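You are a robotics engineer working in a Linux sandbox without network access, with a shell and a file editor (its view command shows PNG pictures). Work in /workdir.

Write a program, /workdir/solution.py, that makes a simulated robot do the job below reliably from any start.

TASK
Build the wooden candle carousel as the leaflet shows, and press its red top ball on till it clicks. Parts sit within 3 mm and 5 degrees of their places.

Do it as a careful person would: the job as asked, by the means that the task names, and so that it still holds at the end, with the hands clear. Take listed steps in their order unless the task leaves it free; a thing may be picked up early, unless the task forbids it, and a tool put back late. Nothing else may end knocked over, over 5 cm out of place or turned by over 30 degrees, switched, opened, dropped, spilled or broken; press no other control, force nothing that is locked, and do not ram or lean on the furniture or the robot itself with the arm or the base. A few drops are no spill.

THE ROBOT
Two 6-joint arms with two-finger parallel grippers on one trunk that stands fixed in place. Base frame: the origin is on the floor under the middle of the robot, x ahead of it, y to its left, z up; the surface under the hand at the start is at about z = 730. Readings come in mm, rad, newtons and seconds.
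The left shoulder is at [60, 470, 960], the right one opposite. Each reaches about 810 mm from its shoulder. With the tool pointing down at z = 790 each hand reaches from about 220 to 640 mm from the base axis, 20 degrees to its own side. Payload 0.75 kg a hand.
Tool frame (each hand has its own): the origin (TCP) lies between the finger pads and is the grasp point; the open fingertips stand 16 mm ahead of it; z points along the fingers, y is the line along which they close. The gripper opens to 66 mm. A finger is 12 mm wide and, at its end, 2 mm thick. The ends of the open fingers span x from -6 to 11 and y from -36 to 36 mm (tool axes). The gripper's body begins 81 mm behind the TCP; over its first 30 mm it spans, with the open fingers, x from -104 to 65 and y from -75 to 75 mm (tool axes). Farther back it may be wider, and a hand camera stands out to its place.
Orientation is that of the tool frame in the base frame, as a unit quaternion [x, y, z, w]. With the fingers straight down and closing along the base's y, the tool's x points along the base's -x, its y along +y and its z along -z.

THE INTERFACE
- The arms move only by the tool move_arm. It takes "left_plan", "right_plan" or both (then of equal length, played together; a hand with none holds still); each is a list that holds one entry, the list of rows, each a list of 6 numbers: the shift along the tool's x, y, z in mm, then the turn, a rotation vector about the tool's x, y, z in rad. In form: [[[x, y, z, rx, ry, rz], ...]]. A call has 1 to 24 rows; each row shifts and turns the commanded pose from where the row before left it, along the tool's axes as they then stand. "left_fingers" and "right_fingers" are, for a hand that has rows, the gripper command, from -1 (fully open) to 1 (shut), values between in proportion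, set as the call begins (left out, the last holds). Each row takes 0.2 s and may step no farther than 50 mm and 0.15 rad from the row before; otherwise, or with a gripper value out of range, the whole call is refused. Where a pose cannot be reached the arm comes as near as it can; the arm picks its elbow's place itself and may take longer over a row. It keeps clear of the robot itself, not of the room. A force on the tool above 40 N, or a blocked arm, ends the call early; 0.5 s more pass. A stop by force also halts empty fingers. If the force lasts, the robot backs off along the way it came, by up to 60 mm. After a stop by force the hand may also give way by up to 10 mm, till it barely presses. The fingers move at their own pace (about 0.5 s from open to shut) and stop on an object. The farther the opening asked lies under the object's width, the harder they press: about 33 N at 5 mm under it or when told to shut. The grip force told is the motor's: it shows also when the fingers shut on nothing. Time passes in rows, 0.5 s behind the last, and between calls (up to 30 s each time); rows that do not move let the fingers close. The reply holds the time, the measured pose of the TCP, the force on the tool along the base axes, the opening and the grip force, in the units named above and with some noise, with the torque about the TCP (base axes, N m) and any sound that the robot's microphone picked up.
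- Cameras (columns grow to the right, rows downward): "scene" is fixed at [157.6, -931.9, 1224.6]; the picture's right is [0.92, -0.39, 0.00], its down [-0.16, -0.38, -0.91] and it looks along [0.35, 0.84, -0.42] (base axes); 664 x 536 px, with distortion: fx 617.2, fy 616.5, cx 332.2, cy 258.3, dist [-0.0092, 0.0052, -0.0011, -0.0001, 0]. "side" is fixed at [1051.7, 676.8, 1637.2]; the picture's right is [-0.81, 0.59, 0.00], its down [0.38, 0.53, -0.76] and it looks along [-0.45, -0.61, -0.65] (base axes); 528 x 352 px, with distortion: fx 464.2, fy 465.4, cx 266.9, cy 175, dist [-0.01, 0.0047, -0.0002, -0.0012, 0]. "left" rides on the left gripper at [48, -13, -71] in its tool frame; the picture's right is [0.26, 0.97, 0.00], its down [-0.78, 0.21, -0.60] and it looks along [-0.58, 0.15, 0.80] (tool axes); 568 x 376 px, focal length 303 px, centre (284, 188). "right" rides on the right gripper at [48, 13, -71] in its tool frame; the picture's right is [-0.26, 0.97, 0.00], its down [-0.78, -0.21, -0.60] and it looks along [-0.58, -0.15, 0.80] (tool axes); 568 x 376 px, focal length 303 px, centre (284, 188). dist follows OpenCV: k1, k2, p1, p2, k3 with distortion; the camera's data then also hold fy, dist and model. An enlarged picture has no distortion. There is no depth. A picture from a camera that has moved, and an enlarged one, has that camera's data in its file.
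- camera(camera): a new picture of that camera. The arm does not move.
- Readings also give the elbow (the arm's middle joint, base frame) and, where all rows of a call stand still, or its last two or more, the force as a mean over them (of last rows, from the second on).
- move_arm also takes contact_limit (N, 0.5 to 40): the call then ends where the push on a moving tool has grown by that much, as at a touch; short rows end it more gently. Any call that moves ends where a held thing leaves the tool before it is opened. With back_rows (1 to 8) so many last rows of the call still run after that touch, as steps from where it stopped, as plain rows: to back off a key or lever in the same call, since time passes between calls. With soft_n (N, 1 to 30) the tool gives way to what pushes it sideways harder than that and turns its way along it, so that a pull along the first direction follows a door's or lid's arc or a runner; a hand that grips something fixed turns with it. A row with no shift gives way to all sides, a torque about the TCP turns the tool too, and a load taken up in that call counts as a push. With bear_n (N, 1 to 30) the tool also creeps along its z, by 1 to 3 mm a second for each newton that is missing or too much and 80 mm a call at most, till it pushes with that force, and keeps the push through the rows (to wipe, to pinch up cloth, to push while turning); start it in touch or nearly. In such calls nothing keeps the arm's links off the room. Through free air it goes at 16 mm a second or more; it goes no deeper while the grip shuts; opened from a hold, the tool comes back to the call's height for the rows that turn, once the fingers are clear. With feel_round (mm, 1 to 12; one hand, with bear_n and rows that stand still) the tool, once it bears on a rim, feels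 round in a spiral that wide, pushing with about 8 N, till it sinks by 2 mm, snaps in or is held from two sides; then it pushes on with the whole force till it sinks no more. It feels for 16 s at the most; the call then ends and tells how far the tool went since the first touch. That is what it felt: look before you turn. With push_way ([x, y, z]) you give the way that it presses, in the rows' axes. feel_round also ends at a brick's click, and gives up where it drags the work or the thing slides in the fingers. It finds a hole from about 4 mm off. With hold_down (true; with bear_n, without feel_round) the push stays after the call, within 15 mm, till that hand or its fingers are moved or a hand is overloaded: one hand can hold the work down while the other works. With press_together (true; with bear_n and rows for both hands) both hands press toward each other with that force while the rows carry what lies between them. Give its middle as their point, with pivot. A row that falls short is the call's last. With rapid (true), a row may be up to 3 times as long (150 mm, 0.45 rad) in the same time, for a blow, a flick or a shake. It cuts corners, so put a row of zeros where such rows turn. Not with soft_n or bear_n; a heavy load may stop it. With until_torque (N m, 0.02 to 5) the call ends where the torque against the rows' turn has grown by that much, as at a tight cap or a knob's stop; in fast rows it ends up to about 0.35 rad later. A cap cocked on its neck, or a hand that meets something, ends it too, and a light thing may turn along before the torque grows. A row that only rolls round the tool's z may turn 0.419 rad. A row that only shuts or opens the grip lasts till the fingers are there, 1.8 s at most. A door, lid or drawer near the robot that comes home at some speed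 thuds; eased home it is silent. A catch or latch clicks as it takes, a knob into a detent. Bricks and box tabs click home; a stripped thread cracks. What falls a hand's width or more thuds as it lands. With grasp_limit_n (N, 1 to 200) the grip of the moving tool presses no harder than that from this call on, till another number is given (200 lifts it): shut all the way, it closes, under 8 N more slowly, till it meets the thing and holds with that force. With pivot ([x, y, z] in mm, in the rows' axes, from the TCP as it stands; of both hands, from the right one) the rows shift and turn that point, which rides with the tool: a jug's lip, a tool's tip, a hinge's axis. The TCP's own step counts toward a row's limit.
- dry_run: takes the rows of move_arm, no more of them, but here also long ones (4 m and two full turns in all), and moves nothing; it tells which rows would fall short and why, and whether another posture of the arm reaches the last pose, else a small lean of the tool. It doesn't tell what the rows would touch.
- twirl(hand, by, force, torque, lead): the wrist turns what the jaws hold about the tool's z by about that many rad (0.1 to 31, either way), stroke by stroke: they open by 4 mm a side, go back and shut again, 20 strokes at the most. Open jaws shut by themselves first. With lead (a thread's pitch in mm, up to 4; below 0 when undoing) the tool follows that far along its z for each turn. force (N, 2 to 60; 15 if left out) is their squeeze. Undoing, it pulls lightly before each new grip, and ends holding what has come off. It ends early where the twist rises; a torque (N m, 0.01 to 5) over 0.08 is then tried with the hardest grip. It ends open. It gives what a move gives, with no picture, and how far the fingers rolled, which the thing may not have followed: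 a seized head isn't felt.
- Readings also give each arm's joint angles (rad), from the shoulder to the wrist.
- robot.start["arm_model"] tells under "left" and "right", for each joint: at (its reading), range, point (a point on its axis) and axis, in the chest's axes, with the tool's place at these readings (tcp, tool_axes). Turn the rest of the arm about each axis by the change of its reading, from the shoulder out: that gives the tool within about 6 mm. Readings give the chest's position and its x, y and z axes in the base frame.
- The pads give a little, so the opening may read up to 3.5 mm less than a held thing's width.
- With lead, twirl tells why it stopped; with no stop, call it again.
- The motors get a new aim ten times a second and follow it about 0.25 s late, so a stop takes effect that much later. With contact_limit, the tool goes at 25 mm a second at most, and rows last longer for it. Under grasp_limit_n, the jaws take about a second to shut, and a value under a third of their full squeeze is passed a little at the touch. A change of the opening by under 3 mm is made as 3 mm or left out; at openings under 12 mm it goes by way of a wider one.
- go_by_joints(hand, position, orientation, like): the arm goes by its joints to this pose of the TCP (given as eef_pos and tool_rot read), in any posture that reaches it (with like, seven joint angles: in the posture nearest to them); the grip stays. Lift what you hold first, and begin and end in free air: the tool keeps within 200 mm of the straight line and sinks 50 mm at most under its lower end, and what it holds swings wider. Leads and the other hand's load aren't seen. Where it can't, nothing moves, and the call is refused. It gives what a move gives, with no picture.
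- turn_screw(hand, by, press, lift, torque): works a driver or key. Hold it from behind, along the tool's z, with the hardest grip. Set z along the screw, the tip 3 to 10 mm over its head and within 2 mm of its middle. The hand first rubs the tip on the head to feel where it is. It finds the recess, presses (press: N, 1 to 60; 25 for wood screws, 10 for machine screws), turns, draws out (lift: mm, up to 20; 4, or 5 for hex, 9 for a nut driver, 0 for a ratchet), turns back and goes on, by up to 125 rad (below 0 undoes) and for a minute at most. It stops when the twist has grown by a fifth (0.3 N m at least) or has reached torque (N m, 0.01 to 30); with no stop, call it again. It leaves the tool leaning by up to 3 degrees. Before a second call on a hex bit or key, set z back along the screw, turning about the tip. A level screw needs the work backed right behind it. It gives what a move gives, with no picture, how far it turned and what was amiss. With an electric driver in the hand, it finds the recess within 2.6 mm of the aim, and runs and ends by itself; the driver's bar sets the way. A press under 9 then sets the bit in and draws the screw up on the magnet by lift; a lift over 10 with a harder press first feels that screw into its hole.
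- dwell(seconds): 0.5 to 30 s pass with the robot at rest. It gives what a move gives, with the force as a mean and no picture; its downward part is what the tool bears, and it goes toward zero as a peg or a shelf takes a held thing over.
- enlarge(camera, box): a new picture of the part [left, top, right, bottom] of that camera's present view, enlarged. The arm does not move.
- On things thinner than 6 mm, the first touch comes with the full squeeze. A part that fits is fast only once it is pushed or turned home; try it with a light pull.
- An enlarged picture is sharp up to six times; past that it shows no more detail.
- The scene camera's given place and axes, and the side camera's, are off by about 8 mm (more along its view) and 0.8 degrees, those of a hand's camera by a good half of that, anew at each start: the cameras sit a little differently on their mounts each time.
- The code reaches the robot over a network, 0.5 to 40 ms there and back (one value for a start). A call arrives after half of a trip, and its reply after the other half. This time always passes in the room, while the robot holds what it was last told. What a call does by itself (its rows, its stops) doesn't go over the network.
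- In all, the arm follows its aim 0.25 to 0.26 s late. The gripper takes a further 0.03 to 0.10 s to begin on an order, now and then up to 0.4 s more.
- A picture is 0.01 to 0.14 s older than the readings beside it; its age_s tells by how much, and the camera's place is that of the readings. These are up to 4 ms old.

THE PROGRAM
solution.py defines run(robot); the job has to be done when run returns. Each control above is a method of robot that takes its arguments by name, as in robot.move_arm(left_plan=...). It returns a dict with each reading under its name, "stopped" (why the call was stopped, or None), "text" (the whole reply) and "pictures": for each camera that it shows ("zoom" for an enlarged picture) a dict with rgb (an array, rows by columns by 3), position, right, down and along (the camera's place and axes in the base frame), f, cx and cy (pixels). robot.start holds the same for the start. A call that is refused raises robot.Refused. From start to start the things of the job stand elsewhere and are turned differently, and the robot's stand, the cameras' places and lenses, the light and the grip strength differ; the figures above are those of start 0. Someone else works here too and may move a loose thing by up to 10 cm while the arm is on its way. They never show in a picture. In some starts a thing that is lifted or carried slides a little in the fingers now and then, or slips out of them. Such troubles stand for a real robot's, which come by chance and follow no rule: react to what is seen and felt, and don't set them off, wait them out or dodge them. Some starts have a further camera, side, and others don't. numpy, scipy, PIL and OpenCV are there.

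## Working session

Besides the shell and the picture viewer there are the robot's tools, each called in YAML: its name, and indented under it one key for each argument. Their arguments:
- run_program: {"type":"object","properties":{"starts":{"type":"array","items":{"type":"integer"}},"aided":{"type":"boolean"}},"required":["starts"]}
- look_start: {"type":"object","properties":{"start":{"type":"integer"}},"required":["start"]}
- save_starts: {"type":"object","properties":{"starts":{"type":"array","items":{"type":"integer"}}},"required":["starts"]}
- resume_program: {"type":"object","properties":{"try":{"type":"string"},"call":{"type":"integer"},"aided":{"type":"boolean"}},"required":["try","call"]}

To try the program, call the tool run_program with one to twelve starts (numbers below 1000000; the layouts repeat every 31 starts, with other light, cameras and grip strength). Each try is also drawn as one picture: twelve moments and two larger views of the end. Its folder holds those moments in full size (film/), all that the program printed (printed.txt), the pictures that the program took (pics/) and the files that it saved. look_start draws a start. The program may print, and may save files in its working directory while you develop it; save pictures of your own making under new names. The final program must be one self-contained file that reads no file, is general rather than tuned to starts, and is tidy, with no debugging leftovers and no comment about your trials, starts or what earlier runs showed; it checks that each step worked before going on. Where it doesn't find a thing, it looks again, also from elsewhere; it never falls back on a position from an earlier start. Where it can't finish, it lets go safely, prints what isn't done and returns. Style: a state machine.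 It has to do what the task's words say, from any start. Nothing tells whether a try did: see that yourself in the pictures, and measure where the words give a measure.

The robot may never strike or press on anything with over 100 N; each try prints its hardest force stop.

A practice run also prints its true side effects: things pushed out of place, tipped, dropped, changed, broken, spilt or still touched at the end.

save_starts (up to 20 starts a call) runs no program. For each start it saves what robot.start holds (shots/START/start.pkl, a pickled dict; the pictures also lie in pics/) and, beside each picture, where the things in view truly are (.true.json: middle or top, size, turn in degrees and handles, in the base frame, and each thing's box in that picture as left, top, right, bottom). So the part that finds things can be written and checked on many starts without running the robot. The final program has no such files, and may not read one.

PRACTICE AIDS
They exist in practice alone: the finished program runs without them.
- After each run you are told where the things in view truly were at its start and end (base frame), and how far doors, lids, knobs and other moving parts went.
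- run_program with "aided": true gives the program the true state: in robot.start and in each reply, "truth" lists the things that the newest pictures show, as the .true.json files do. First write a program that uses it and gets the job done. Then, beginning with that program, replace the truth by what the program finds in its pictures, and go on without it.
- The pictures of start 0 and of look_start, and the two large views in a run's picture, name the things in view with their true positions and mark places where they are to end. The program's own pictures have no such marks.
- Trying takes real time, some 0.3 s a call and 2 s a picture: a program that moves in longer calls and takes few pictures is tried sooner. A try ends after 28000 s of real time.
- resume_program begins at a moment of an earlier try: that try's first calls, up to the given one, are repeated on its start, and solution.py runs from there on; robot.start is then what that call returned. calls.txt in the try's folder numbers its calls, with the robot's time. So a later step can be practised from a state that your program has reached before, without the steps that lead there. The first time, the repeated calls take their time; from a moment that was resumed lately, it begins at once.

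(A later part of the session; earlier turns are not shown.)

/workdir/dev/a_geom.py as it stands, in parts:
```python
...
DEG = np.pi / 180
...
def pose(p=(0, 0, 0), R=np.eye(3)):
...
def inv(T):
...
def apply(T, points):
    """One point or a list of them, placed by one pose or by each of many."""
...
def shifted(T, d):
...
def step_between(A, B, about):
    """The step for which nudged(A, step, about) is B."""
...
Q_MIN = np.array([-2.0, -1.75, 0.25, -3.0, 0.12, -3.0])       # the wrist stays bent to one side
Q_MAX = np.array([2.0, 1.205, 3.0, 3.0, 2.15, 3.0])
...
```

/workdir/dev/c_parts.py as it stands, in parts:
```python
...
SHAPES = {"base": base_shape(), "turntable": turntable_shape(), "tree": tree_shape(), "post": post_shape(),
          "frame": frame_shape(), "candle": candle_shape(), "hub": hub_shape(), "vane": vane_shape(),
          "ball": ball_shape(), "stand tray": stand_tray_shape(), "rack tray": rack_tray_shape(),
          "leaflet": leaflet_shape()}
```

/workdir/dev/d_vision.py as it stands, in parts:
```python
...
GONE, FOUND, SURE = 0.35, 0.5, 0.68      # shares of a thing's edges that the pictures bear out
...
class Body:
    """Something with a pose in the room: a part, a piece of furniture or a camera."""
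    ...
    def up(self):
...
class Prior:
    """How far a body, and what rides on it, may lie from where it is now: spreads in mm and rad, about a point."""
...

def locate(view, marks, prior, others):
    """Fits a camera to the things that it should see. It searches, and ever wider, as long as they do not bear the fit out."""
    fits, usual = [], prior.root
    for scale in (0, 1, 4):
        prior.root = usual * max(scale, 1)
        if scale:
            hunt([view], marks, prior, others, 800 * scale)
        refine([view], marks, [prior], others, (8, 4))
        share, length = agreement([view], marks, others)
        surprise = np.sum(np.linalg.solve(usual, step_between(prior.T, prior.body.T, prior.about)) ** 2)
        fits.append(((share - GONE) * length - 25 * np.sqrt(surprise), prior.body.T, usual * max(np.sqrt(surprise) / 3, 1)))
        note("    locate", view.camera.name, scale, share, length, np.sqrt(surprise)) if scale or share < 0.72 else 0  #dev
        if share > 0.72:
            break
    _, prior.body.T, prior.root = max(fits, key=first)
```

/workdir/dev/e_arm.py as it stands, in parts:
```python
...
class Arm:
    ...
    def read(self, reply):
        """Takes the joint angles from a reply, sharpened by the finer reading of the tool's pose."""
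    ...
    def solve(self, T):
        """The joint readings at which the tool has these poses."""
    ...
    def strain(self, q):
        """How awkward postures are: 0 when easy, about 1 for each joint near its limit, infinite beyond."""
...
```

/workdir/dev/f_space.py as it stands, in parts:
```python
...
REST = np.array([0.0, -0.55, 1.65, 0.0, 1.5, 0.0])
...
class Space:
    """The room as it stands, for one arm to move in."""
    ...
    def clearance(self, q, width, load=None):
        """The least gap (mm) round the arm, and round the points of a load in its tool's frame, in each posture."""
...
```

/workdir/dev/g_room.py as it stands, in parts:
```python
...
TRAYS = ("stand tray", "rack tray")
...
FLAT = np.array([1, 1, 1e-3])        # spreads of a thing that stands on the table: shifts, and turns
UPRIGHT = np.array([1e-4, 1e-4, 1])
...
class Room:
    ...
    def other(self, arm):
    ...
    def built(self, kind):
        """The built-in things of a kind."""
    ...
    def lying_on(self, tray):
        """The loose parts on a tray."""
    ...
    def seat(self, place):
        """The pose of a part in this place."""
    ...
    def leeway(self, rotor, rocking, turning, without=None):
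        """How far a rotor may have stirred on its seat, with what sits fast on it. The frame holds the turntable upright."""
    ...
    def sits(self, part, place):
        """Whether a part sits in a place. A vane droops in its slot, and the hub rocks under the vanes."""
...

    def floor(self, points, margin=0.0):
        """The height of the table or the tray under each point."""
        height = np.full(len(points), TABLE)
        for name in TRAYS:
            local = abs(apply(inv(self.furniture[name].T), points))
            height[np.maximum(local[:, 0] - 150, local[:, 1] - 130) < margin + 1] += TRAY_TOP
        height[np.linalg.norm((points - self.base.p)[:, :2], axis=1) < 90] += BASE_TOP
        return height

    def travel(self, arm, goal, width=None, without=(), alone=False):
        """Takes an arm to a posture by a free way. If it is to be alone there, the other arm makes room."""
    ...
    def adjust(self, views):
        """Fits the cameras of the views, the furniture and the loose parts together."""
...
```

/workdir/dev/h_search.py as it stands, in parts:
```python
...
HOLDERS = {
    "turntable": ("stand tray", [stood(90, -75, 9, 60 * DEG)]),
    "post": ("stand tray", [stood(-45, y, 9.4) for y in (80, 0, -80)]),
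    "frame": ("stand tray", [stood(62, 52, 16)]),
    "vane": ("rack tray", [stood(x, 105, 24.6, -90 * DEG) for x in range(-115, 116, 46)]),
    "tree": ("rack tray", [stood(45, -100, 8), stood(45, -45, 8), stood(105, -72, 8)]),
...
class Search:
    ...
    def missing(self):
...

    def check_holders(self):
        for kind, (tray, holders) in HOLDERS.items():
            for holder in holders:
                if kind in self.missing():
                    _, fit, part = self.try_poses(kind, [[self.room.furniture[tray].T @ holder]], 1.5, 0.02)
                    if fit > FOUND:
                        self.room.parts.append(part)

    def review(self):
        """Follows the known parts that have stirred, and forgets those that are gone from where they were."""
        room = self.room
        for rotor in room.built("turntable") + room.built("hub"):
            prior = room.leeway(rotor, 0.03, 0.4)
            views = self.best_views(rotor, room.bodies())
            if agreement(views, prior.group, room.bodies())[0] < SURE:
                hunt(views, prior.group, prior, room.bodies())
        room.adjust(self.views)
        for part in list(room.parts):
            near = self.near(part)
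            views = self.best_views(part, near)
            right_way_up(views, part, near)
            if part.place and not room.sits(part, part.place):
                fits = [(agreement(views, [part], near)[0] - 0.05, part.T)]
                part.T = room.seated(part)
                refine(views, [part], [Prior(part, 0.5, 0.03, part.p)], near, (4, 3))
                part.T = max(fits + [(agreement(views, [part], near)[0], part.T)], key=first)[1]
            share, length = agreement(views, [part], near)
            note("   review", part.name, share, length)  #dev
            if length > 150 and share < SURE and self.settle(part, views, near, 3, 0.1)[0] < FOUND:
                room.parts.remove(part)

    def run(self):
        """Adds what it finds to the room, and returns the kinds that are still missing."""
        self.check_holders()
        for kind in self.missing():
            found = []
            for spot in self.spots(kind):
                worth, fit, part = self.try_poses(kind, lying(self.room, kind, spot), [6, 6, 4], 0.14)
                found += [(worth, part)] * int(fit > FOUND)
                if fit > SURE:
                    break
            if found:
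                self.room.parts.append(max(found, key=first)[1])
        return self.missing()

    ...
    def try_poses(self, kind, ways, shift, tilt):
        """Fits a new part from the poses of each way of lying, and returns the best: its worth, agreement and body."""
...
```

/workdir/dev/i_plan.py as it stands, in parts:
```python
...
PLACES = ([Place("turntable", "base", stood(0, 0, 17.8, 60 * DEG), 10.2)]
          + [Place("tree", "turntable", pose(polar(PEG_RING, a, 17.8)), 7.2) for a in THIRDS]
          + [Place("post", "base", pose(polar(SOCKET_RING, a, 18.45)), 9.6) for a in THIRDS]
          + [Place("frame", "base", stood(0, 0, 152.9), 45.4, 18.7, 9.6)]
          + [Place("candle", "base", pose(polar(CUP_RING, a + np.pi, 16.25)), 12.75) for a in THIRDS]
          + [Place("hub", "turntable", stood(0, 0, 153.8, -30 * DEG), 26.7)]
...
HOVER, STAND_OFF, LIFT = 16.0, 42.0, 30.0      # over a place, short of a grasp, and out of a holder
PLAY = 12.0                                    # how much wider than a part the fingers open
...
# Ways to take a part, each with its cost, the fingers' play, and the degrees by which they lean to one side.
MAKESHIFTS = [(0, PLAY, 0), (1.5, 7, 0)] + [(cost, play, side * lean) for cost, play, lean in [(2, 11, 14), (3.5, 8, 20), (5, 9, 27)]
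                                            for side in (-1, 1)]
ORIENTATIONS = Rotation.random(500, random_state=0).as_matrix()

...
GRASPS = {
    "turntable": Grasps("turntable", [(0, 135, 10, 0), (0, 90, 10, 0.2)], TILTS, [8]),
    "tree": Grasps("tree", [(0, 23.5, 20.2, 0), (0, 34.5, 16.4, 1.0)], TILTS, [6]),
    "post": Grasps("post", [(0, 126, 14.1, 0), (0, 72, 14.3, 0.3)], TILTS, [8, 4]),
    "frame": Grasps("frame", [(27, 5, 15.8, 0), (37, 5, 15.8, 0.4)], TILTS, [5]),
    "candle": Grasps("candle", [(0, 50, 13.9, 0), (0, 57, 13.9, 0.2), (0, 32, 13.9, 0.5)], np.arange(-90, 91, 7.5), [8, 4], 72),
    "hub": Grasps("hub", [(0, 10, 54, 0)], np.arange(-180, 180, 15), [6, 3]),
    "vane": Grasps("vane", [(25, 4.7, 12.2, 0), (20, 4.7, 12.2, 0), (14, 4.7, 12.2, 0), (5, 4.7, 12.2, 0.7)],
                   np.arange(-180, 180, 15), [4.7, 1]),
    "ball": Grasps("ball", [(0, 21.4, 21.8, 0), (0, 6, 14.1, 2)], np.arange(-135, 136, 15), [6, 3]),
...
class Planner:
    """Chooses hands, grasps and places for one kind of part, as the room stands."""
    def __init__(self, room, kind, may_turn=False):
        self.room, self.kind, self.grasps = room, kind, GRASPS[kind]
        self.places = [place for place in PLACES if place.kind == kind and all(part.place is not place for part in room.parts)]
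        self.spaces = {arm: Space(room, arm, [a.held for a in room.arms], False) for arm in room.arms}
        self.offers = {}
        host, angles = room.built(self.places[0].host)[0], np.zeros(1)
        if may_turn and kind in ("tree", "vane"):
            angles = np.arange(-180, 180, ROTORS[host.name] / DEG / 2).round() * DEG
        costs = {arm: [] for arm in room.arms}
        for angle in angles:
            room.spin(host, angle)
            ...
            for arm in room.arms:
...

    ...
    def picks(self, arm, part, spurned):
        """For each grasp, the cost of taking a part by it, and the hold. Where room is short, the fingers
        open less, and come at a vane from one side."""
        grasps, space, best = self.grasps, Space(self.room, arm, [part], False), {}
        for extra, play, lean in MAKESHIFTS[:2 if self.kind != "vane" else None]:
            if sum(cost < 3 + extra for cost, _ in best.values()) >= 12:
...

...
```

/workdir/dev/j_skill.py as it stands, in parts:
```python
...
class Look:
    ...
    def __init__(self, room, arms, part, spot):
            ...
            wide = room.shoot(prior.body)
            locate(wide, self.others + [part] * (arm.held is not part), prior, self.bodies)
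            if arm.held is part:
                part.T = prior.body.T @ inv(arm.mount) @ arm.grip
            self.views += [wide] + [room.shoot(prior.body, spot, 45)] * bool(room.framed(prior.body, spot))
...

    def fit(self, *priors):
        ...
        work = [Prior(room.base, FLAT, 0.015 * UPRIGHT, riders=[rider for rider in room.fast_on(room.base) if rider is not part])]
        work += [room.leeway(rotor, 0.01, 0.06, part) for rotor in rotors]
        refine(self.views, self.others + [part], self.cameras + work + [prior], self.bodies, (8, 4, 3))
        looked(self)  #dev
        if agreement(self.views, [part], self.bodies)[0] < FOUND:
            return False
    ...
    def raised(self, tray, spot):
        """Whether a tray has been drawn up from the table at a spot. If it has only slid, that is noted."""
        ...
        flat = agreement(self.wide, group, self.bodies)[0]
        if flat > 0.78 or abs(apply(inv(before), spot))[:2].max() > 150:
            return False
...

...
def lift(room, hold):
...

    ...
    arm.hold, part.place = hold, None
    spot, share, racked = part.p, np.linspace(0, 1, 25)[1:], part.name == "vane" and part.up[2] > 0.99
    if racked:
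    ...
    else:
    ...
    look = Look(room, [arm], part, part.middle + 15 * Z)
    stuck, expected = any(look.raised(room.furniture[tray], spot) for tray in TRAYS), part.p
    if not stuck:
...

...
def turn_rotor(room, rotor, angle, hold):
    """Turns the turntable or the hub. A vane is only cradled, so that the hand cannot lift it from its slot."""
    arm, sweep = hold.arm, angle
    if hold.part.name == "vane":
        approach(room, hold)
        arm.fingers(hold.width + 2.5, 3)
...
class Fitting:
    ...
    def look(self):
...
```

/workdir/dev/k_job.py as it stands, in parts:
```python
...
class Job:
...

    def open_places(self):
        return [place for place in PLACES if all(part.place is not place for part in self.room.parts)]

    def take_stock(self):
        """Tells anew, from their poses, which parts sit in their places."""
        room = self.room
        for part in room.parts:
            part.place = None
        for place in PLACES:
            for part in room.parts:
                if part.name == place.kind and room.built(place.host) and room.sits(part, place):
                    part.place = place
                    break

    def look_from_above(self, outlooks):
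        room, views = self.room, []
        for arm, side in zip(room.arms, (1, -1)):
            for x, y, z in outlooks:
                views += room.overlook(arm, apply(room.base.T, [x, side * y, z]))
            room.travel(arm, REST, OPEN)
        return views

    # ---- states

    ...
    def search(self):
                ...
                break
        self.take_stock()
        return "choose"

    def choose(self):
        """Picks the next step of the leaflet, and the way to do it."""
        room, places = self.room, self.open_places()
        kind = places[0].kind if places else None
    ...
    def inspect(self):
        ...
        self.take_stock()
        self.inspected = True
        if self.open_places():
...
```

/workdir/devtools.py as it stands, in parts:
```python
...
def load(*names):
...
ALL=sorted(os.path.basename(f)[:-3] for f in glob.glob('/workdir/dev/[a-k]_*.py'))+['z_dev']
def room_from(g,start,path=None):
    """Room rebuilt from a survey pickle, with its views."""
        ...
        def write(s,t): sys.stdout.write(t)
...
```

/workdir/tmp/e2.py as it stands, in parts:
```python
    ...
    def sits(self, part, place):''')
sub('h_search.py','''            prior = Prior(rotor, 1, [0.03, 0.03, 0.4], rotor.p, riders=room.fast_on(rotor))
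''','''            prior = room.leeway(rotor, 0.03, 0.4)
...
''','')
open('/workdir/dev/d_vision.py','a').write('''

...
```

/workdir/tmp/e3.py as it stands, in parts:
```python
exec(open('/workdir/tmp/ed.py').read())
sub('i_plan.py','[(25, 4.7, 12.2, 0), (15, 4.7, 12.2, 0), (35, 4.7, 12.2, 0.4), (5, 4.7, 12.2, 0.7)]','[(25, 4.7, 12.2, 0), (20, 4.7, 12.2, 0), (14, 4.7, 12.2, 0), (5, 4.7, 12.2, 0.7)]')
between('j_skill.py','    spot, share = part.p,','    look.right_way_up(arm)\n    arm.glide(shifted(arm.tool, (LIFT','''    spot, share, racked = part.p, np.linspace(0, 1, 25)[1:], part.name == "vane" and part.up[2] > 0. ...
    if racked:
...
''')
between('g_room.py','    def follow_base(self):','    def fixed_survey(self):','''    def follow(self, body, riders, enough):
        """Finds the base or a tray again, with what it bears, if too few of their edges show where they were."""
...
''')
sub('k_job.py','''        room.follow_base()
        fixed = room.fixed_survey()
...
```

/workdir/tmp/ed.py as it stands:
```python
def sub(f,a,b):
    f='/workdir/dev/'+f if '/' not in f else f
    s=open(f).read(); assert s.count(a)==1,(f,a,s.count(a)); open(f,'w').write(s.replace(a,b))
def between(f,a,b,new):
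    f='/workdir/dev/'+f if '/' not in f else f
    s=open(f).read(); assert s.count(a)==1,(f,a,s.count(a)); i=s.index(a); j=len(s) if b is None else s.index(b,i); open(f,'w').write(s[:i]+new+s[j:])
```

```bash
cd /workdir && cat > tmp/e8a.py <<'EOF'
from ed import *
# 1 other arm away while a rotor is turned
sub('j_skill.py','''    arm, sweep = hold.arm, angle
    if hold''','''    arm, sweep = hold.arm, angle
    room.travel(room.other(arm), REST)
    if hold''')
# 2 stock
between('k_job.py','    def take_stock(self):','    def look_from_above','')
sub('k_job.py','''                break
        self.take_stock()
        return "choose"''','''                break
        return "choose"''')
sub('k_job.py','''        self.take_stock()
        self.inspected = True''','''        self.inspected = True''')
sub('g_room.py','''    def floor(self, points, margin=0.0):''','''    def take_stock(self):
        """Tells anew, from their poses, which parts sit in their places."""
        for part in self.parts:
            part.place = None
        for place in PLACES:
            for part in self.parts:
                if part.name == place.kind and self.built(place.host) and self.sits(part, place):
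                    part.place = place
                    break

    def open_places(self):
        return [place for place in PLACES if all(part.place is not place for part in self.parts)]

    def racked(self, part):
        """Whether a part is a vane that stands in its rack."""
        tray, holders = HOLDERS["vane"]
        apart = np.linalg.norm((self.furniture[tray].T @ np.array(holders))[:, :3, 3] - part.p, axis=1)
        return part.name == "vane" and part.up[2] > 0.98 and apart.min() < 5

    def floor(self, points, margin=0.0):''')
between('k_job.py','    def open_places(self):','    def look_from_above','')
s=open('/workdir/dev/k_job.py').read().replace('self.open_places()','room.open_places()').replace('room, places = self.room, room.open_places()','room, places = self.room, self.room.open_places()');open('/workdir/dev/k_job.py','w').write(s)
sub('i_plan.py','[place for place in PLACES if place.kind == kind and all(part.place is not place for part in room.parts)]','[place for place in room.open_places() if place.kind == kind]')
sub('h_search.py','''        room.adjust(self.views)
        for part in list(room.parts):''','''        room.adjust(self.views)
        gone = []
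        for part in room.parts:''')
sub('h_search.py','''                room.parts.remove(part)
''','''                gone.append(part)
        room.parts = [part for part in room.parts if part not in gone]
        room.take_stock()
''')
between('h_search.py','    def check_holders(self):','    def review(self):','''    def check(self, kind, T):
        """Adds a missing part to the room if it is seen in this pose."""
        if kind in self.missing():
            _, fit, part = self.try_poses(kind, [[T]], 1.5, 0.02)
            if fit > FOUND:
                self.room.parts.append(part)
                self.room.take_stock()

    def check_holders(self):
        for kind, (tray, holders) in HOLDERS.items():
            for holder in holders:
                self.check(kind, self.room.furniture[tray].T @ holder)

''')
sub('h_search.py','''        self.check_holders()
        for kind in self.missing():''','''        self.check_holders()
        for place in self.room.open_places():
            if self.room.built(place.host):
                self.check(place.kind, self.room.seat(place))
        for kind in self.missing():''')
# 3 racked vanes
sub('i_plan.py','MAKESHIFTS[:2 if self.kind != "vane" else None]','MAKESHIFTS[:None if self.kind == "vane" and not self.room.racked(part) else 2]')
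sub('i_plan.py','open less, and come at a vane from one side."""','open less, and come at a lying vane from one side."""')
sub('j_skill.py','part.name == "vane" and part.up[2] > 0.99','room.racked(part)')
sub('j_skill.py','any(look.raised(room.furniture[tray], spot) for tray in TRAYS)','racked and look.raised(room.furniture["rack tray"], spot)')
sub('j_skill.py','if flat > 0.78 or abs(apply(inv(before), spot))[:2].max() > 150:','if flat > 0.78:')
# 4 locate
sub('d_vision.py','def locate(view, marks, prior, others):','def locate(view, marks, prior, others, widely):')
sub('d_vision.py','for scale in (0, 1, 4):','for scale in (0, 1, 4) if widely else (0, 1):')
sub('d_vision.py','''        surprise = np.sum(np.linalg.solve(usual, step_between(prior.T, prior.body.T, prior.about)) ** 2)
        fits.append(((share - GONE) * length - 25 * np.sqrt(surprise), prior.body.T, usual * max(np.sqrt(surprise) / 3, 1)))''','''        surprise = np.linalg.norm(np.linalg.solve(usual, step_between(prior.T, prior.body.T, prior.about)))
        fits.append(((share - GONE - 0.015 * surprise) * length - 25 * surprise, prior.body.T, usual * max(surprise / 3, 1)))''')
sub('d_vision.py','share, length, np.sqrt(surprise))','share, length, surprise)')
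sub('j_skill.py','prior, self.bodies)\n            if arm.held is part:\n                part.T = prior','prior, self.bodies, np.all(arm.touch_up == np.eye(4)))\n            if arm.held is part:\n                part.T = prior')
# 5 trays in the joint fit
sub('j_skill.py','''        work += [room.leeway(rotor, 0.01, 0.06, part) for rotor in rotors]
''','''        work += [room.leeway(rotor, 0.01, 0.06, part) for rotor in rotors]
        for tray in map(room.furniture.get, TRAYS):
            work.append(Prior(tray, 0.5 * FLAT, 0.003 * UPRIGHT, riders=[rider for rider in room.lying_on(tray) if rider is not part]))
''')
EOF
cd tmp && python3 e8a.py && cd .. && grep -n "open_places\|take_stock" dev/*.py tmp/p1.py tmp/v4.py; python3 - <<'EOF'
import pickle,glob
for f in sorted(glob.glob('/workdir/tmp/layout*.pkl')):
    B=pickle.load(open(f,'rb'));print(f[-8:],B[0][1][:2,3].round(),[int(T[2,2]>0.99) for n,T in B if n=='vane'])
EOF
```

```text
dev/g_room.py:88:    def take_stock(self):
dev/g_room.py:98:    def open_places(self):
dev/h_search.py:72:                self.room.take_stock()
dev/h_search.py:103:        room.take_stock()
dev/h_search.py:108:        for place in self.room.open_places():
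dev/i_plan.py:171:        self.places = [place for place in room.open_places() if place.kind == kind]
dev/k_job.py:80:        room, places = self.room, self.room.open_places()
dev/k_job.py:184:        if room.open_places():
dev/k_job.py:185:            raise Setback(f"a {room.open_places()[0].kind} does not sit in its place")
dev/k_job.py:202:        print(f"Stopped, as {self.setback}. Not built in:", ", ".join(place.kind for place in room.open_places()))
tmp/v4.py:7:    pl=job.open_places()
out0.pkl [ 535. -139.] [1, 1, 1, 1, 1, 0]
ut11.pkl [471.  -3.] [1, 1, 1, 1, 1, 0]
ut12.pkl [439. -62.] [1, 1, 1, 1, 1, 1]
ut14.pkl [478.  -6.] [1, 1, 1, 1, 1, 0]
ut15.pkl [481. -82.] [1, 1, 1, 1, 1, 0]
ut17.pkl [529.  -2.] [1, 1, 1, 1, 1, 0]
ut18.pkl [496.   1.] [1, 1, 1, 1, 1, 1]
ut19.pkl [558. -94.] [1, 1, 1, 1, 0, 0]
out2.pkl [ 487. -168.] [1, 1, 1, 1, 1, 1]
out3.pkl [495.  -0.] [1, 1, 1, 1, 1, 1]
out5.pkl [482. -10.] [1, 1, 1, 1, 1, 0]
out7.pkl [ 487. -102.] [1, 1, 1, 1, 1, 1]
out8.pkl [492.  -4.] [1, 1, 1, 1, 1, 1]
out9.pkl [ 475. -123.] [1, 1, 1, 1, 1, 1]
```

```bash
cd /workdir && cat > tmp/e8b.py <<'EOF'
from ed import *
sub('h_search.py','''                self.room.parts.append(part)
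                self.room.take_stock()
''','''                self.room.parts.append(part)
''')
sub('h_search.py','''                self.check(place.kind, self.room.seat(place))
''','''                self.check(place.kind, self.room.seat(place))
                self.room.take_stock()
''')
EOF
cd tmp && python3 e8b.py && cd .. && sed -i 's/job.open_places/room.open_places/' tmp/v4.py && (timeout 560 ./py tmp/p3.py 0,2 > tmp/o1.txt 2>&1 & timeout 560 ./py tmp/p3.py 19,17 > tmp/o2.txt 2>&1; wait; cat tmp/o1.txt tmp/o2.txt)
```

```text
0 [ 535. -139.] 78s | va R-47/13s14(6) L30/5>-45/20(13) L30/5>-45/20(15) @R-60L30/5>-45/20(15) @R-60L30/5>-45/20(15) FAIL
2 [ 487. -168.] 119s | va @R30L-45/20(2) @R60L-45/20(3) L30/5>-45/20(12) L30/5>-45/20(13) @R-60L30/5>-45/20(14) @R-60L30/5>-45/20(14)
19 [558. -94.] 84s | va L-165/5>-15/25(13) L30/5>-45/20(13) L30/5>-45/20(13) @R-60L30/5>-45/20(16) @R-60L30/5>-45/20(16) @R-60L30/5>-45/20(16)
17 [529.  -2.] 43s | va L-45/20(2) L-45/20(2) L-45/25(2) @L-60L-45/20(2) @L-60L-30/20(2) L-160/4s19>-45/20(23)
```

```bash
cd /workdir && cat > tmp/v5.py <<'EOF'
from devtools import *
g=load(*ALL);globals().update(g)
def tilt(T): return int(round(np.arctan2(np.hypot(T[0,2],T[1,2]),-T[2,2])/DEG))*(1 if T[2,0]>0 else -1)
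def setup(s,at=None):
    room,_=room_from(g,s);B=[Body(n,SHAPES[n],T) for n,T in pickle.load(open(f'tmp/layout{s}.pkl','rb'))]
    if at is not None:
        d=np.r_[at-B[0].p[:2],0]
        for b in B: b.T=shifted(b.T,d)
    room.base=B[0];room.furniture={b.name:b for b in B[1:4]};room.parts=B[4:]
    for a in room.arms: a.q=REST.copy()
    for place in PLACES:
        if place.kind not in('vane','ball'):
            p=[p for p in room.parts if p.name==place.kind and not p.place][0];p.place=place;p.T=room.seat(place)
    return room
if __name__=='sol' and len(sys.argv)>1:
  for at in [(535,-150),(555,-170),(560,-100)]:
    room=setup(3,np.array(at));vs=sorted([p for p in room.parts if p.name=='vane'],key=lambda p:p.p[0])
    for p,place in zip(vs[:5],[q for q in PLACES if q.kind=='vane']): p.place=place;p.T=room.seat(place)
    P=Planner(room,'vane',True);print(at,vs[5].p.round())
    for c,h in sorted(P.picks(room.arms[0],vs[5],()),key=first): print('  %.1f'%c,round(np.arctan2(h.T[0,2],-h.T[2,2])/DEG),'flip' if h.T[1,1]<0 else '',apply(h.T,h.pad).round(1),h.pad[2],h.opened)
    r=room.arms[1]
    print('  right finals',sorted({(round(np.arctan2(T[0,2],-T[2,2])/DEG),int(apply(T,pad)[0]+.5),'f' if T[1,1]<0 else '') for T,pad,f in zip(P.grasps.T,P.grasps.pad,P.final[r]) if f<8}))
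EOF
./py tmp/v5.py 1
```

```text
(535, -150) [633. 206. 755.]
  3.8 45  [20.   0.   4.7] 15.0 24.2
  7.8 30 flip [14.   0.   4.7] 15.0 24.2
  8.0 30 flip [5.  0.  4.7] 15.0 24.2
  8.2 45  [14.   0.   4.7] 15.0 24.2
  8.3 30  [5.  0.  4.7] 15.0 24.2
  10.1 45 flip [14.   0.   4.7] 15.0 24.2
  12.0 45  [5.  0.  4.7] 15.0 24.2
  13.2 45  [14.   0.   4.7] 11.3 19.2
  13.3 45 flip [5.  0.  4.7] 15.0 24.2
  right finals [(-60, 14, 'f'), (-45, 5, ''), (-45, 5, 'f'), (-45, 14, ''), (-45, 14, 'f'), (-45, 20, 'f'), (-30, 5, ''), (-30, 5, 'f'), (-30, 14, ''), (-30, 14, 'f'), (-30, 20, ''), (-30, 20, 'f'), (-15, 14, ''), (-15, 14, 'f'), (-15, 20, ''), (-15, 20, 'f'), (-15, 25, 'f'), (0, 14, ''), (0, 14, 'f'), (0, 20, ''), (0, 20, 'f'), (0, 25, ''), (0, 25, 'f'), (15, 14, ''), (15, 14, 'f'), (15, 20, ''), (15, 20, 'f'), (15, 25, ''), (15, 25, 'f'), (30, 14, ''), (30, 20, ''), (30, 20, 'f'), (30, 25, ''), (30, 25, 'f'), (45, 25, '')]
(555, -170) [653. 186. 755.]
  right finals [(-60, 14, 'f'), (-45, 5, ''), (-45, 5, 'f'), (-45, 14, ''), (-45, 14, 'f'), (-45, 20, 'f'), (-30, 5, ''), (-30, 5, 'f'), (-30, 14, ''), (-30, 14, 'f'), (-30, 20, ''), (-30, 20, 'f'), (-15, 14, ''), (-15, 14, 'f'), (-15, 20, ''), (-15, 20, 'f'), (-15, 25, 'f'), (0, 14, ''), (0, 14, 'f'), (0, 20, ''), (0, 20, 'f'), (0, 25, ''), (0, 25, 'f'), (15, 14, ''), (15, 14, 'f'), (15, 20, ''), (15, 20, 'f'), (15, 25, ''), (15, 25, 'f'), (30, 14, ''), (30, 20, ''), (30, 20, 'f'), (30, 25, ''), (30, 25, 'f'), (45, 25, '')]
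(560, -100) [658. 256. 755.]
  right finals [(-60, 14, 'f'), (-45, 5, ''), (-45, 5, 'f'), (-45, 14, ''), (-45, 14, 'f'), (-45, 20, 'f'), (-30, 5, ''), (-30, 5, 'f'), (-30, 14, ''), (-30, 14, 'f'), (-30, 20, ''), (-30, 20, 'f'), (-15, 14, ''), (-15, 14, 'f'), (-15, 20, ''), (-15, 20, 'f'), (-15, 25, 'f'), (30, 14, ''), (30, 20, ''), (30, 20, 'f'), (30, 25, ''), (30, 25, 'f'), (45, 25, '')]
```

```bash
cd /workdir && python3 - <<'EOF'
import json,glob
for s in range(20):
    f=glob.glob(f'/workdir/shots/{s}/**/*scene*.true.json',recursive=True)
    if not f: continue
    d=json.load(open(f[0]))
    L=d if isinstance(d,list) else d.get('things',d)
    b=[t for t in L if 'base' in t['name']]
    print(s,[(t.get('middle') or t.get('top'),t.get('turn')) for t in b])
EOF
grep -h -i "base" runs/033_start31/*.txt runs/033_start34/*.txt | head -5 | cut -c1-200
```

```text
0 [(None, None)]
1 [(None, None)]
2 [(None, None)]
3 [(None, None)]
4 [(None, None)]
5 [(None, None)]
6 [(None, None)]
7 [(None, None)]
8 [(None, None)]
9 [(None, None)]
10 [(None, None)]
11 [(None, None)]
12 [(None, None)]
13 [(None, None)]
14 [(None, None)]
15 [(None, None)]
16 [(None, None)]
17 [(None, None)]
18 [(None, None)]
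19 [(None, None)]
[25 19s 29r] follow base 0.74 [0.0, 0.0, 0.0, 0.0, 0.0, 0.0]
[135 163s 249r] look tree 0.89 si0.81/267 ri0.91/314 ri0.92/373 low 0.60/1463 base sd [0.17, 0.2, 0.37]
[622 735s 1317r] look candle 0.90 ri0.94/286 ri0.84/310 le0.89/212 le0.92/360 low 0.73/606 base sd [0.38, 0.37, 0.56]
[650 783s 1397r] look candle 0.87 si0.76/116 le0.98/290 ri0.85/132 ri0.83/410 low 0.73/2066 base sd [0.32, 0.27, 0.3]
[659 788s 1408r] look candle 0.93 si0.85/108 le0.98/289 ri0.90/120 ri0.93/332 low 0.74/1994 base sd [0.31, 0.25, 0.38]
```

```bash
cd /workdir && python3 - <<'EOF'
import json,glob
for s in range(20):
    f=glob.glob(f'/workdir/shots/{s}/**/*scene*.true.json',recursive=True)
    if not f: continue
    d=json.load(open(f[0]))
    L=d if isinstance(d,list) else d.get('things',d)
    b=[t for t in L if 'base' in t['name']]
    print(s,[{k:v for k,v in t.items() if k not in('box','name')} for t in b])
EOF
```

```text
0 [{'centre': [535.0, -150.0, 744.0], 'size': [190.0, 190.0, 29.0], 'yaw': -90.0, 'tilt': 0, 'foot_top_z': [730.0, 759.0]}]
1 [{'centre': [435.0, -150.0, 744.0], 'size': [190.0, 190.0, 29.0], 'yaw': -90.0, 'tilt': 0, 'foot_top_z': [730.0, 759.0]}]
2 [{'centre': [485.0, -150.0, 744.0], 'size': [190.0, 190.0, 29.0], 'yaw': -90.0, 'tilt': 0, 'foot_top_z': [730.0, 759.0]}]
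3 [{'centre': [485.0, 0.0, 744.0], 'size': [190.0, 190.0, 29.0], 'yaw': -90.0, 'tilt': 0, 'foot_top_z': [730.0, 759.0]}]
4 [{'centre': [485.0, -100.0, 744.0], 'size': [190.0, 190.0, 29.0], 'yaw': -90.0, 'tilt': 0, 'foot_top_z': [730.0, 759.0]}]
5 [{'centre': [485.0, 0.0, 744.0], 'size': [190.0, 190.0, 29.0], 'yaw': -90.0, 'tilt': 0, 'foot_top_z': [730.0, 759.0]}]
6 [{'centre': [435.0, -50.0, 744.0], 'size': [190.0, 190.0, 29.0], 'yaw': -90.0, 'tilt': 0, 'foot_top_z': [730.0, 759.0]}]
7 [{'centre': [485.0, -100.0, 744.0], 'size': [190.0, 190.0, 29.0], 'yaw': -90.0, 'tilt': 0, 'foot_top_z': [730.0, 759.0]}]
8 [{'centre': [485.0, 0.0, 744.0], 'size': [190.0, 190.0, 29.0], 'yaw': -90.0, 'tilt': 0, 'foot_top_z': [730.0, 759.0]}]
9 [{'centre': [485.0, -100.0, 744.0], 'size': [190.0, 190.0, 29.0], 'yaw': -90.0, 'tilt': 0, 'foot_top_z': [730.0, 759.0]}]
10 [{'centre': [485.0, -50.0, 744.0], 'size': [190.0, 190.0, 29.0], 'yaw': -90.0, 'tilt': 0, 'foot_top_z': [730.0, 759.0]}]
11 [{'centre': [485.0, 0.0, 744.0], 'size': [190.0, 190.0, 29.0], 'yaw': -90.0, 'tilt': 0, 'foot_top_z': [730.0, 759.0]}]
12 [{'centre': [435.0, -50.0, 744.0], 'size': [190.0, 190.0, 29.0], 'yaw': -90.0, 'tilt': 0, 'foot_top_z': [730.0, 759.0]}]
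13 [{'centre': [435.0, -50.0, 744.0], 'size': [190.0, 190.0, 29.0], 'yaw': -90.0, 'tilt': 0, 'foot_top_z': [730.0, 759.0]}]
14 [{'centre': [485.0, 0.0, 744.0], 'size': [190.0, 190.0, 29.0], 'yaw': -90.0, 'tilt': 0, 'foot_top_z': [730.0, 759.0]}]
15 [{'centre': [485.0, -100.0, 744.0], 'size': [190.0, 190.0, 29.0], 'yaw': -90.0, 'tilt': 0, 'foot_top_z': [730.0, 759.0]}]
16 [{'centre': [435.0, -50.0, 744.0], 'size': [190.0, 190.0, 29.0], 'yaw': -90.0, 'tilt': 0, 'foot_top_z': [730.0, 759.0]}]
17 [{'centre': [535.0, 0.0, 744.0], 'size': [190.0, 190.0, 29.0], 'yaw': -90.0, 'tilt': 0, 'foot_top_z': [730.0, 759.0]}]
18 [{'centre': [485.0, 0.0, 744.0], 'size': [190.0, 190.0, 29.0], 'yaw': -90.0, 'tilt': 0, 'foot_top_z': [730.0, 759.0]}]
19 [{'centre': [535.0, -100.0, 744.0], 'size': [190.0, 190.0, 29.0], 'yaw': -90.0, 'tilt': 0, 'foot_top_z': [730.0, 759.0]}]
```

```bash
cd /workdir && cat > tmp/v6.py <<'EOF'
import sys;sys.argv=sys.argv[:1]
exec(open('tmp/v5.py').read())
print(Q_MIN,Q_MAX)
room=setup(0);vs=sorted([p for p in room.parts if p.name=='vane' and room.racked(p)],key=lambda p:p.p[0]);print([v.p.round() for v in vs])
for p,place in zip(vs[:4],[q for q in PLACES if q.kind=='vane']): p.place=place;p.T=room.seat(place)
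v=vs[-1];a=room.arms[0];G=GRASPS['vane'];sp=Space(room,a,[v],False)
for T,pad,w in zip(G.T,G.pad,G.width):
    t=round(np.arctan2(T[0,2],-T[2,2])/DEG);x=apply(T,pad)[0]
    if abs(t)<=60 and pad[2]<12 and x<15:
        tool=v.T@T;q=a.solve(np.array([tool,tool@pose(-STAND_OFF*Z),shifted(tool,LIFT*Z)]))
        print(t,'f' if T[1,1]<0 else ' ',round(x),q[0].round(2),q[1:,2].round(2),a.strain(q).round(1),sp.clearance(np.nan_to_num(q[0]),24).round(1))
EOF
./py tmp/v6.py; sed -n 95,167p dev/a_geom.py
```

```text
[-2.   -1.75  0.25 -3.    0.12 -3.  ] [2.   1.21 3.   3.   2.15 3.  ]
[array([444., 217., 755.]), array([490., 217., 755.]), array([536., 218., 755.]), array([582., 218., 755.]), array([628., 218., 754.])]
60   14 [-0.16  1.28  0.69 -1.14  1.24  1.87] [0.78 0.74] [inf inf inf] 0.0
60 f 14 [-0.16  1.3   0.68 -1.14  1.24 -1.27] [0.77 0.74] [inf inf inf] -6.3
45   14 [-0.22  1.22  0.67 -0.85  1.2   1.67] [0.75 0.69] [inf 1.2 1.9] 0.8
45 f 14 [-0.21  1.23  0.67 -0.85  1.2  -1.46] [0.75 0.69] [inf 1.3 2. ] -0.0
30   14 [-0.29  1.25  0.5  -0.54  1.28  1.43] [0.59 0.5 ] [inf 2.4 inf] 0.9
30 f 14 [-0.28  1.25  0.52 -0.55  1.27 -1.7 ] [0.6  0.52] [inf 2.3 inf] 0.3
15   14 [-0.37   nan   nan   nan   nan   nan] [nan nan] [inf inf inf] 52.4
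15 f 14 [-0.36   nan   nan   nan   nan   nan] [nan nan] [inf inf inf] 52.4
0   14 [-0.45   nan   nan   nan   nan   nan] [nan nan] [inf inf inf] 52.4
0 f 14 [-0.44   nan   nan   nan   nan   nan] [nan nan] [inf inf inf] 52.4
-15   14 [-0.52   nan   nan   nan   nan   nan] [nan nan] [inf inf inf] 52.4
-15 f 14 [-0.52   nan   nan   nan   nan   nan] [nan nan] [inf inf inf] 52.4
-30   14 [-0.59   nan   nan   nan   nan   nan] [nan nan] [inf inf inf] 52.4
-30 f 14 [-0.58   nan   nan   nan   nan   nan] [nan nan] [inf inf inf] 52.4
-45   14 [-0.64   nan   nan   nan   nan   nan] [nan nan] [inf inf inf] 52.4
-45 f 14 [-0.63   nan   nan   nan   nan   nan] [nan nan] [inf inf inf] 52.4
-60 f 14 [-0.67   nan   nan   nan   nan   nan] [nan nan] [inf inf inf] 52.4
60   5 [-0.15  1.28  0.71 -1.14  1.25  1.88] [0.79 0.76] [inf inf inf] -0.5
60 f 5 [-0.14  1.29  0.7  -1.14  1.25 -1.25] [0.78 0.75] [inf inf inf] -6.2
45   5 [-0.2   1.21  0.69 -0.85  1.2   1.69] [0.77 0.71] [inf 1.  1.6] 0.3
45 f 5 [-0.2   1.22  0.69 -0.85  1.2  -1.44] [0.77 0.72] [inf 1.1 1.7] -0.0
30   5 [-0.28  1.23  0.55 -0.55  1.26  1.45] [0.62 0.55] [inf 1.9 3.2] 0.4
30 f 5 [-0.27  1.22  0.56 -0.55  1.26 -1.67] [0.63 0.57] [inf 1.8 3. ] -0.0
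15   5 [-0.36   nan   nan   nan   nan   nan] [nan nan] [inf inf inf] 52.4
15 f 5 [-0.35   nan   nan   nan   nan   nan] [nan nan] [inf inf inf] 52.4
0   5 [-0.44   nan   nan   nan   nan   nan] [nan nan] [inf inf inf] 52.4
0 f 5 [-0.43   nan   nan   nan   nan   nan] [nan nan] [inf inf inf] 52.4
-15   5 [-0.51   nan   nan   nan   nan   nan] [nan nan] [inf inf inf] 52.4
-15 f 5 [-0.5  nan  nan  nan  nan  nan] [nan nan] [inf inf inf] 52.4
-30   5 [-0.58   nan   nan   nan   nan   nan] [nan nan] [inf inf inf] 52.4
-30 f 5 [-0.57   nan   nan   nan   nan   nan] [nan nan] [inf inf inf] 52.4
-45   5 [-0.63   nan   nan   nan   nan   nan] [nan nan] [inf inf inf] 52.4
-45 f 5 [-0.62   nan   nan   nan   nan   nan] [nan nan] [inf inf inf] 52.4
-60 f 5 [-0.66   nan   nan   nan   nan   nan] [nan nan] [inf inf inf] 52.4


def polar(radius, angle, z=0.0):
    return np.stack(np.broadcast_arrays(radius * np.cos(angle), radius * np.sin(angle), z), -1)


def first(entry):
    return entry[0]


def grid(*values):
    """Every combination of the values, as one flat array for each."""
    return [v.ravel() for v in np.meshgrid(*values, indexing="ij")]


# ---------------------------------------------------------------- kinematics
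# Joints: waist, shoulder, elbow, forearm roll, wrist pitch, wrist roll. The left
# arm's readings are mirrored on input, so that one set of formulas serves both.

UPPER_ARM, UPPER_BEND, FOREARM, HAND_LENGTH = 305.94, 0.19740, 300.0, 199.7
Q_MIN = np.array([-2.0, -1.75, 0.25, -3.0, 0.12, -3.0])       # the wrist stays bent to one side
Q_MAX = np.array([2.0, 1.205, 3.0, 3.0, 2.15, 3.0])
MIRROR = {"left": np.array([-1, 1, 1, -1, 1, -1]), "right": np.ones(6)}


def axis_turn(axis, angle):
    c, s = np.cos(angle), np.sin(angle)
    i, j = (axis + 1) % 3, (axis + 2) % 3
    R = np.zeros(np.shape(angle) + (3, 3))
    R[..., axis, axis], R[..., i, i], R[..., j, j], R[..., j, i], R[..., i, j] = 1, c, c, s, -s
    return R


def chain(shoulder, q):
    """Tool pose, joint points and joint axes at the angles q (one posture or many)."""
    q = np.moveaxis(np.asarray(q, float), -1, 0)
    waist = axis_turn(2, q[0])
    elbow = shoulder + UPPER_ARM * (waist @ axis_turn(1, q[1] + UPPER_BEND))[..., 2]
    fore = waist @ axis_turn(1, q[1] + q[2] - np.pi / 2)
    wrist = elbow + FOREARM * fore[..., 0]
    rolled = fore @ axis_turn(0, q[3])
    R = rolled @ axis_turn(1, q[4]) @ axis_turn(0, q[5]) @ axis_turn(1, np.pi / 2)
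    root = shoulder + 0 * elbow
    points = np.stack([root, root, elbow, wrist, wrist, wrist], -2)
    axes = np.stack([waist[..., 2], waist[..., 1], waist[..., 1], fore[..., 0], rolled[..., 1], R[..., 2]], -2)
    return pose(wrist + HAND_LENGTH * R[..., 2], R), points, axes


def forward(shoulder, q):
    return chain(shoulder, q)[0]


def jacobian(shoulder, q):
    T, points, axes = chain(shoulder, q)
    return np.vstack([np.cross(axes, T[:3, 3] - points).T, axes.T])


def inverse(shoulder, T):
    """Joint angles for tool poses; NaN if out of reach."""
    d = T[..., :3, 3] - HAND_LENGTH * T[..., :3, 2] - shoulder
    reach = np.linalg.norm(d, axis=-1)
    with np.errstate(invalid="ignore"):
        at_shoulder = np.arccos((UPPER_ARM ** 2 + reach ** 2 - FOREARM ** 2) / (2 * UPPER_ARM * reach))
        at_elbow = np.arccos((UPPER_ARM ** 2 + FOREARM ** 2 - reach ** 2) / (2 * UPPER_ARM * FOREARM))
    q0 = np.arctan2(d[..., 1], d[..., 0])
    q1 = np.arccos(d[..., 2] / reach) - at_shoulder - UPPER_BEND
    q2 = np.pi - at_elbow + UPPER_BEND
    fore = axis_turn(2, q0) @ axis_turn(1, q1 + q2 - np.pi / 2)
    M = np.swapaxes(fore, -1, -2) @ T[..., :3, :3] @ axis_turn(1, -np.pi / 2)
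    q3 = np.arctan2(M[..., 1, 0], -M[..., 2, 0])
    q4 = np.arccos(np.clip(M[..., 0, 0], -1, 1))
    q5 = np.arctan2(M[..., 0, 1], M[..., 0, 2])
    return np.stack([q0, q1, q2, q3, q4, q5], -1)
```

```bash
cd /workdir && cat > tmp/e8c.py <<'EOF'
from ed import *
between('i_plan.py','MAKESHIFTS = ','ORIENTATIONS','''MAKESHIFTS = [(0, PLAY, 0), (1.5, 7, 0)] + [(cost, play, side * lean) for side in (-1, 1)
                                            for cost, play, lean in [(2, PLAY, 1.3), (2, 11, 14), (3.5, 8, 20), (5, 9, 27)]]
''')
sub('i_plan.py','''        for extra, play, lean in MAKESHIFTS[:None if self.kind == "vane" and not self.room.racked(part) else 2]:
            if sum(cost < 3 + extra for cost, _ in best.values()) >= 12:
                break
''','''        most = 2 if self.room.racked(part) else 30 * (self.kind == "vane")
        for extra, play, lean in sorted(MAKESHIFTS):
            if abs(lean) > most or sum(cost < 3 + extra for cost, _ in best.values()) >= 12:
                continue
''')
sub('i_plan.py','''open less, and come at a lying vane from one side."""''','''open less, and come at a vane from one side as far as its rack allows."""''')
sub('i_plan.py','''(5, 4.7, 12.2, 0.7)],
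                   np.arange(-180, 180, 15), [4.7, 1]),''','''(5, 4.7, 12.2, 0.7), (3, 6.2, 12.2, 2)],
                   np.r_[np.arange(-180, 180, 15), 37.5, -37.5], [4.7, 1]),''')
EOF
cd tmp && python3 e8c.py && cd .. && (timeout 560 ./py tmp/p3.py 0 > tmp/o1.txt 2>&1 & timeout 560 ./py tmp/p3.py 19 > tmp/o2.txt 2>&1; wait; cat tmp/o1.txt tmp/o2.txt)
```

```text
0 [ 535. -139.] 108s | va R-40/20s14(6) L30/3>-45/20(13) L30/5>-45/20(13) @R-60L30/3>-45/20(13) @R-60L30/3>-45/20(13) @R-60L38/3s1>-38/20(18)
19 [558. -94.] 97s | va @R30L-38/20(6) L30/3>-45/20(13) L-165/5>-15/25(13) @R-60L30/5>-45/20(13) @R-60L30/3>-45/20(13) @R-60L30/3>-45/20(14)
```

```bash
cd /workdir && cd tmp && python3 -c "
from ed import *
sub('i_plan.py','(3, 6.2, 12.2, 2)','(3, 6.2, 12.2, 4)')" && cd .. && ./lg 033_start34 78 60 | grep -v locate | cut -c1-120; ./lg 033_start34 330 75 | grep -v locate | cut -c1-120
```

```text
80 ===== carry
80 carry 0.09 0.09 None
80 ===== fit
88   seen [0.4 1.8 0.0 -0.3 -0.5 0.1] 1.85 25.38 host tilt 0.0
89   step 17.38 0.46 15.21
95   seen [-1.8 -1.8 -0.0 -0.9 -0.2 -0.3] 2.55 14.71 host tilt 0.0
96   step 14.2 1.82 10.9
97   step 12.2 0.27 11.67
103   seen [-0.0 -0.0 -0.0 0.5 0.4 0.7] 0.03 11.89 host tilt 0.0
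104   step 6.7 1.72 9.13
110   seen [0.9 -0.3 0.0 0.7 0.5 -0.5] 0.9 8.34 host tilt 0.0
111   step 12.2 1.62 14.67
112   step 14.2 1.03 14.2
113   step 14.2 1.37 16.01
114   step 14.2 2.01 16.08
120   seen [1.2 -1.5 -0.0 -0.7 -0.2 -0.1] 1.96 16.79 host tilt 0.0
121   step 13.2 1.22 12.97
122   step 12.97 0.81 12.97
123   step 12.97 1.62 12.68
124   step 12.68 1.11 14.16
125   step 14.16 0.45 15.46
126   step 6.7 0.52 7.48
127   step 4.98 0.61 8.02
128   step 5.52 0.21 7.66
134   seen [-0.1 -0.2 -0.0 -0.2 -0.2 -0.1] 0.18 7.77 host tilt 0.0
135   step 5.27 0.36 8.71
136   step 6.21 0.87 9.51
137   step 6.7 0.6 10.17
143   seen [1.1 0.0 0.0 -0.7 -0.8 -0.1] 1.1 10.06 host tilt 0.0
144   step 12.2 1.44 10.95
145   step 12.2 1.63 11.06
146   step 12.2 2.61 11.53
147   step 12.2 2.14 11.05
153   seen [-1.3 -1.6 -0.0 -0.3 0.3 0.0] 2.07 11.27 host tilt 0.0
154   step 12.2 0.42 13.01
160   seen [0.2 -0.1 -0.0 0.5 0.3 0.7] 0.28 13.09 host tilt 0.0
161   step 6.7 0.54 7.95
162   step 5.45 0.53 7.01
168   seen [-0.2 -0.3 -0.0 0.3 -0.1 0.4] 0.31 6.68 host tilt 0.0
169   step 2.68 1.66 0.85
175   seen [-0.0 -0.2 -0.0 0.9 -0.4 -0.7] 0.21 0.79 host tilt 0.0
183 built [-0.3 -0.2 0.2 -0.1 0.0 -0.7] True
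183 ===== choose
183 plan tree 1.15 left 30 0.0
183 ===== fetch
190 at grasp [1.1 -0.1 -0.2 0.2 0.0 -0.1]
191 width 20.3 of 20.2
197 ===== carry
197 carry 0.85 0.85 None
197 ===== fit
205   seen [-1.1 -2.2 -0.0 -0.1 -0.2 0.0] 2.45 23.76 host tilt 0.12
206   step 15.76 1.25 17.48
207   step 10.2 0.91 8.6
208   step 9.2 1.95 7.37
209   step 9.2 0.17 7.89
214   seen [-1.1 1.5 0.0 0.0 -0.5 0.3] 1.86 8.73 host tilt 0.13
215   step 9.2 1.46 9.79
216   step 9.79 0.37 9.38
334   seen [-2.4 -2.0 0.0 -0.1 0.2 0.5] 3.13 7.58 host tilt 0.13
335   step 9.2 0.92 9.78
336   step 9.78 0.95 9.66
337   step 9.66 1.1 9.86
338   step 9.86 1.04 9.95
343   seen [0.7 0.0 -0.0 0.5 0.2 -0.5] 0.73 10.11 host tilt 0.1
344   step 10.11 0.65 10.49
345   step 3.7 1.64 6.33
350   seen [1.0 0.4 -0.0 1.2 -0.6 -1.3] 1.05 5.77 host tilt 0.13
351   step 9.2 3.47 13.1
352   step 11.2 1.67 12.39
353   step 11.2 0.65 13.61
354   step 3.7 2.68 5.94
359   seen [1.9 0.9 -0.0 -0.3 -0.5 -2.3] 2.06 6.8 host tilt 1.95
360   step 9.2 2.33 9.06
361   step 9.2 0.97 11.17
362   step 11.17 1.36 11.86
363   step 11.2 1.23 12.04
368   seen [0.5 -1.2 0.0 -0.8 0.4 -2.0] 1.33 11.57 host tilt 0.12
369   step 11.2 1.25 12.86
370   step 11.2 1.16 13.32
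371   step 11.2 0.87 13.12
372   step 11.2 1.26 13.67
373   step 3.7 2.54 6.28
378   seen [1.6 2.4 0.1 -0.6 -0.6 -0.5] 2.88 7.02 host tilt 3.84
379   step 9.2 2.42 8.33
380   step 9.2 0.89 8.61
381   step 9.2 1.0 9.28
382   step 9.28 1.13 9.5
387   seen [1.0 -0.8 -0.0 -0.0 0.5 -1.2] 1.3 8.34 host tilt 0.16
388   step 9.2 0.66 9.02
389   step 3.7 0.81 5.71
390   step 3.21 0.51 4.97
391   step 2.47 3.21 7.66
396   seen [2.6 1.3 0.0 0.2 -1.1 -1.2] 2.9 7.54 host tilt 0.11
397   step 9.2 0.41 8.67
402   seen [-0.2 -0.9 0.0 -0.8 -0.4 -1.2] 0.96 9.1 host tilt 0.13
403   step 9.2 0.73 10.71
404   step 10.71 0.72 11.11
405   step 11.11 0.2 11.85
406   step 3.7 2.54 5.06
411   seen [0.4 0.7 0.0 -0.7 -0.7 -4.0] 0.83 5.36 host tilt 3.0
412   step 9.2 1.75 9.75
413   step 9.75 2.13 9.77
414   step 9.77 0.67 10.55
415   step 3.7 1.9 7.4
420   seen [1.4 -0.1 -0.0 0.7 -0.1 -1.9] 1.36 6.39 host tilt 0.08
421   step 9.2 0.22 8.01
422   step 3.7 1.22 5.09
423   step 2.59 1.23 4.91
424   step 2.41 1.36 5.36
429   seen [0.2 0.8 -0.0 -0.8 -1.5 -2.9] 0.83 5.67 host tilt 0.08
430   step 9.2 1.41 9.46
431   step 9.46 1.14 9.62
```

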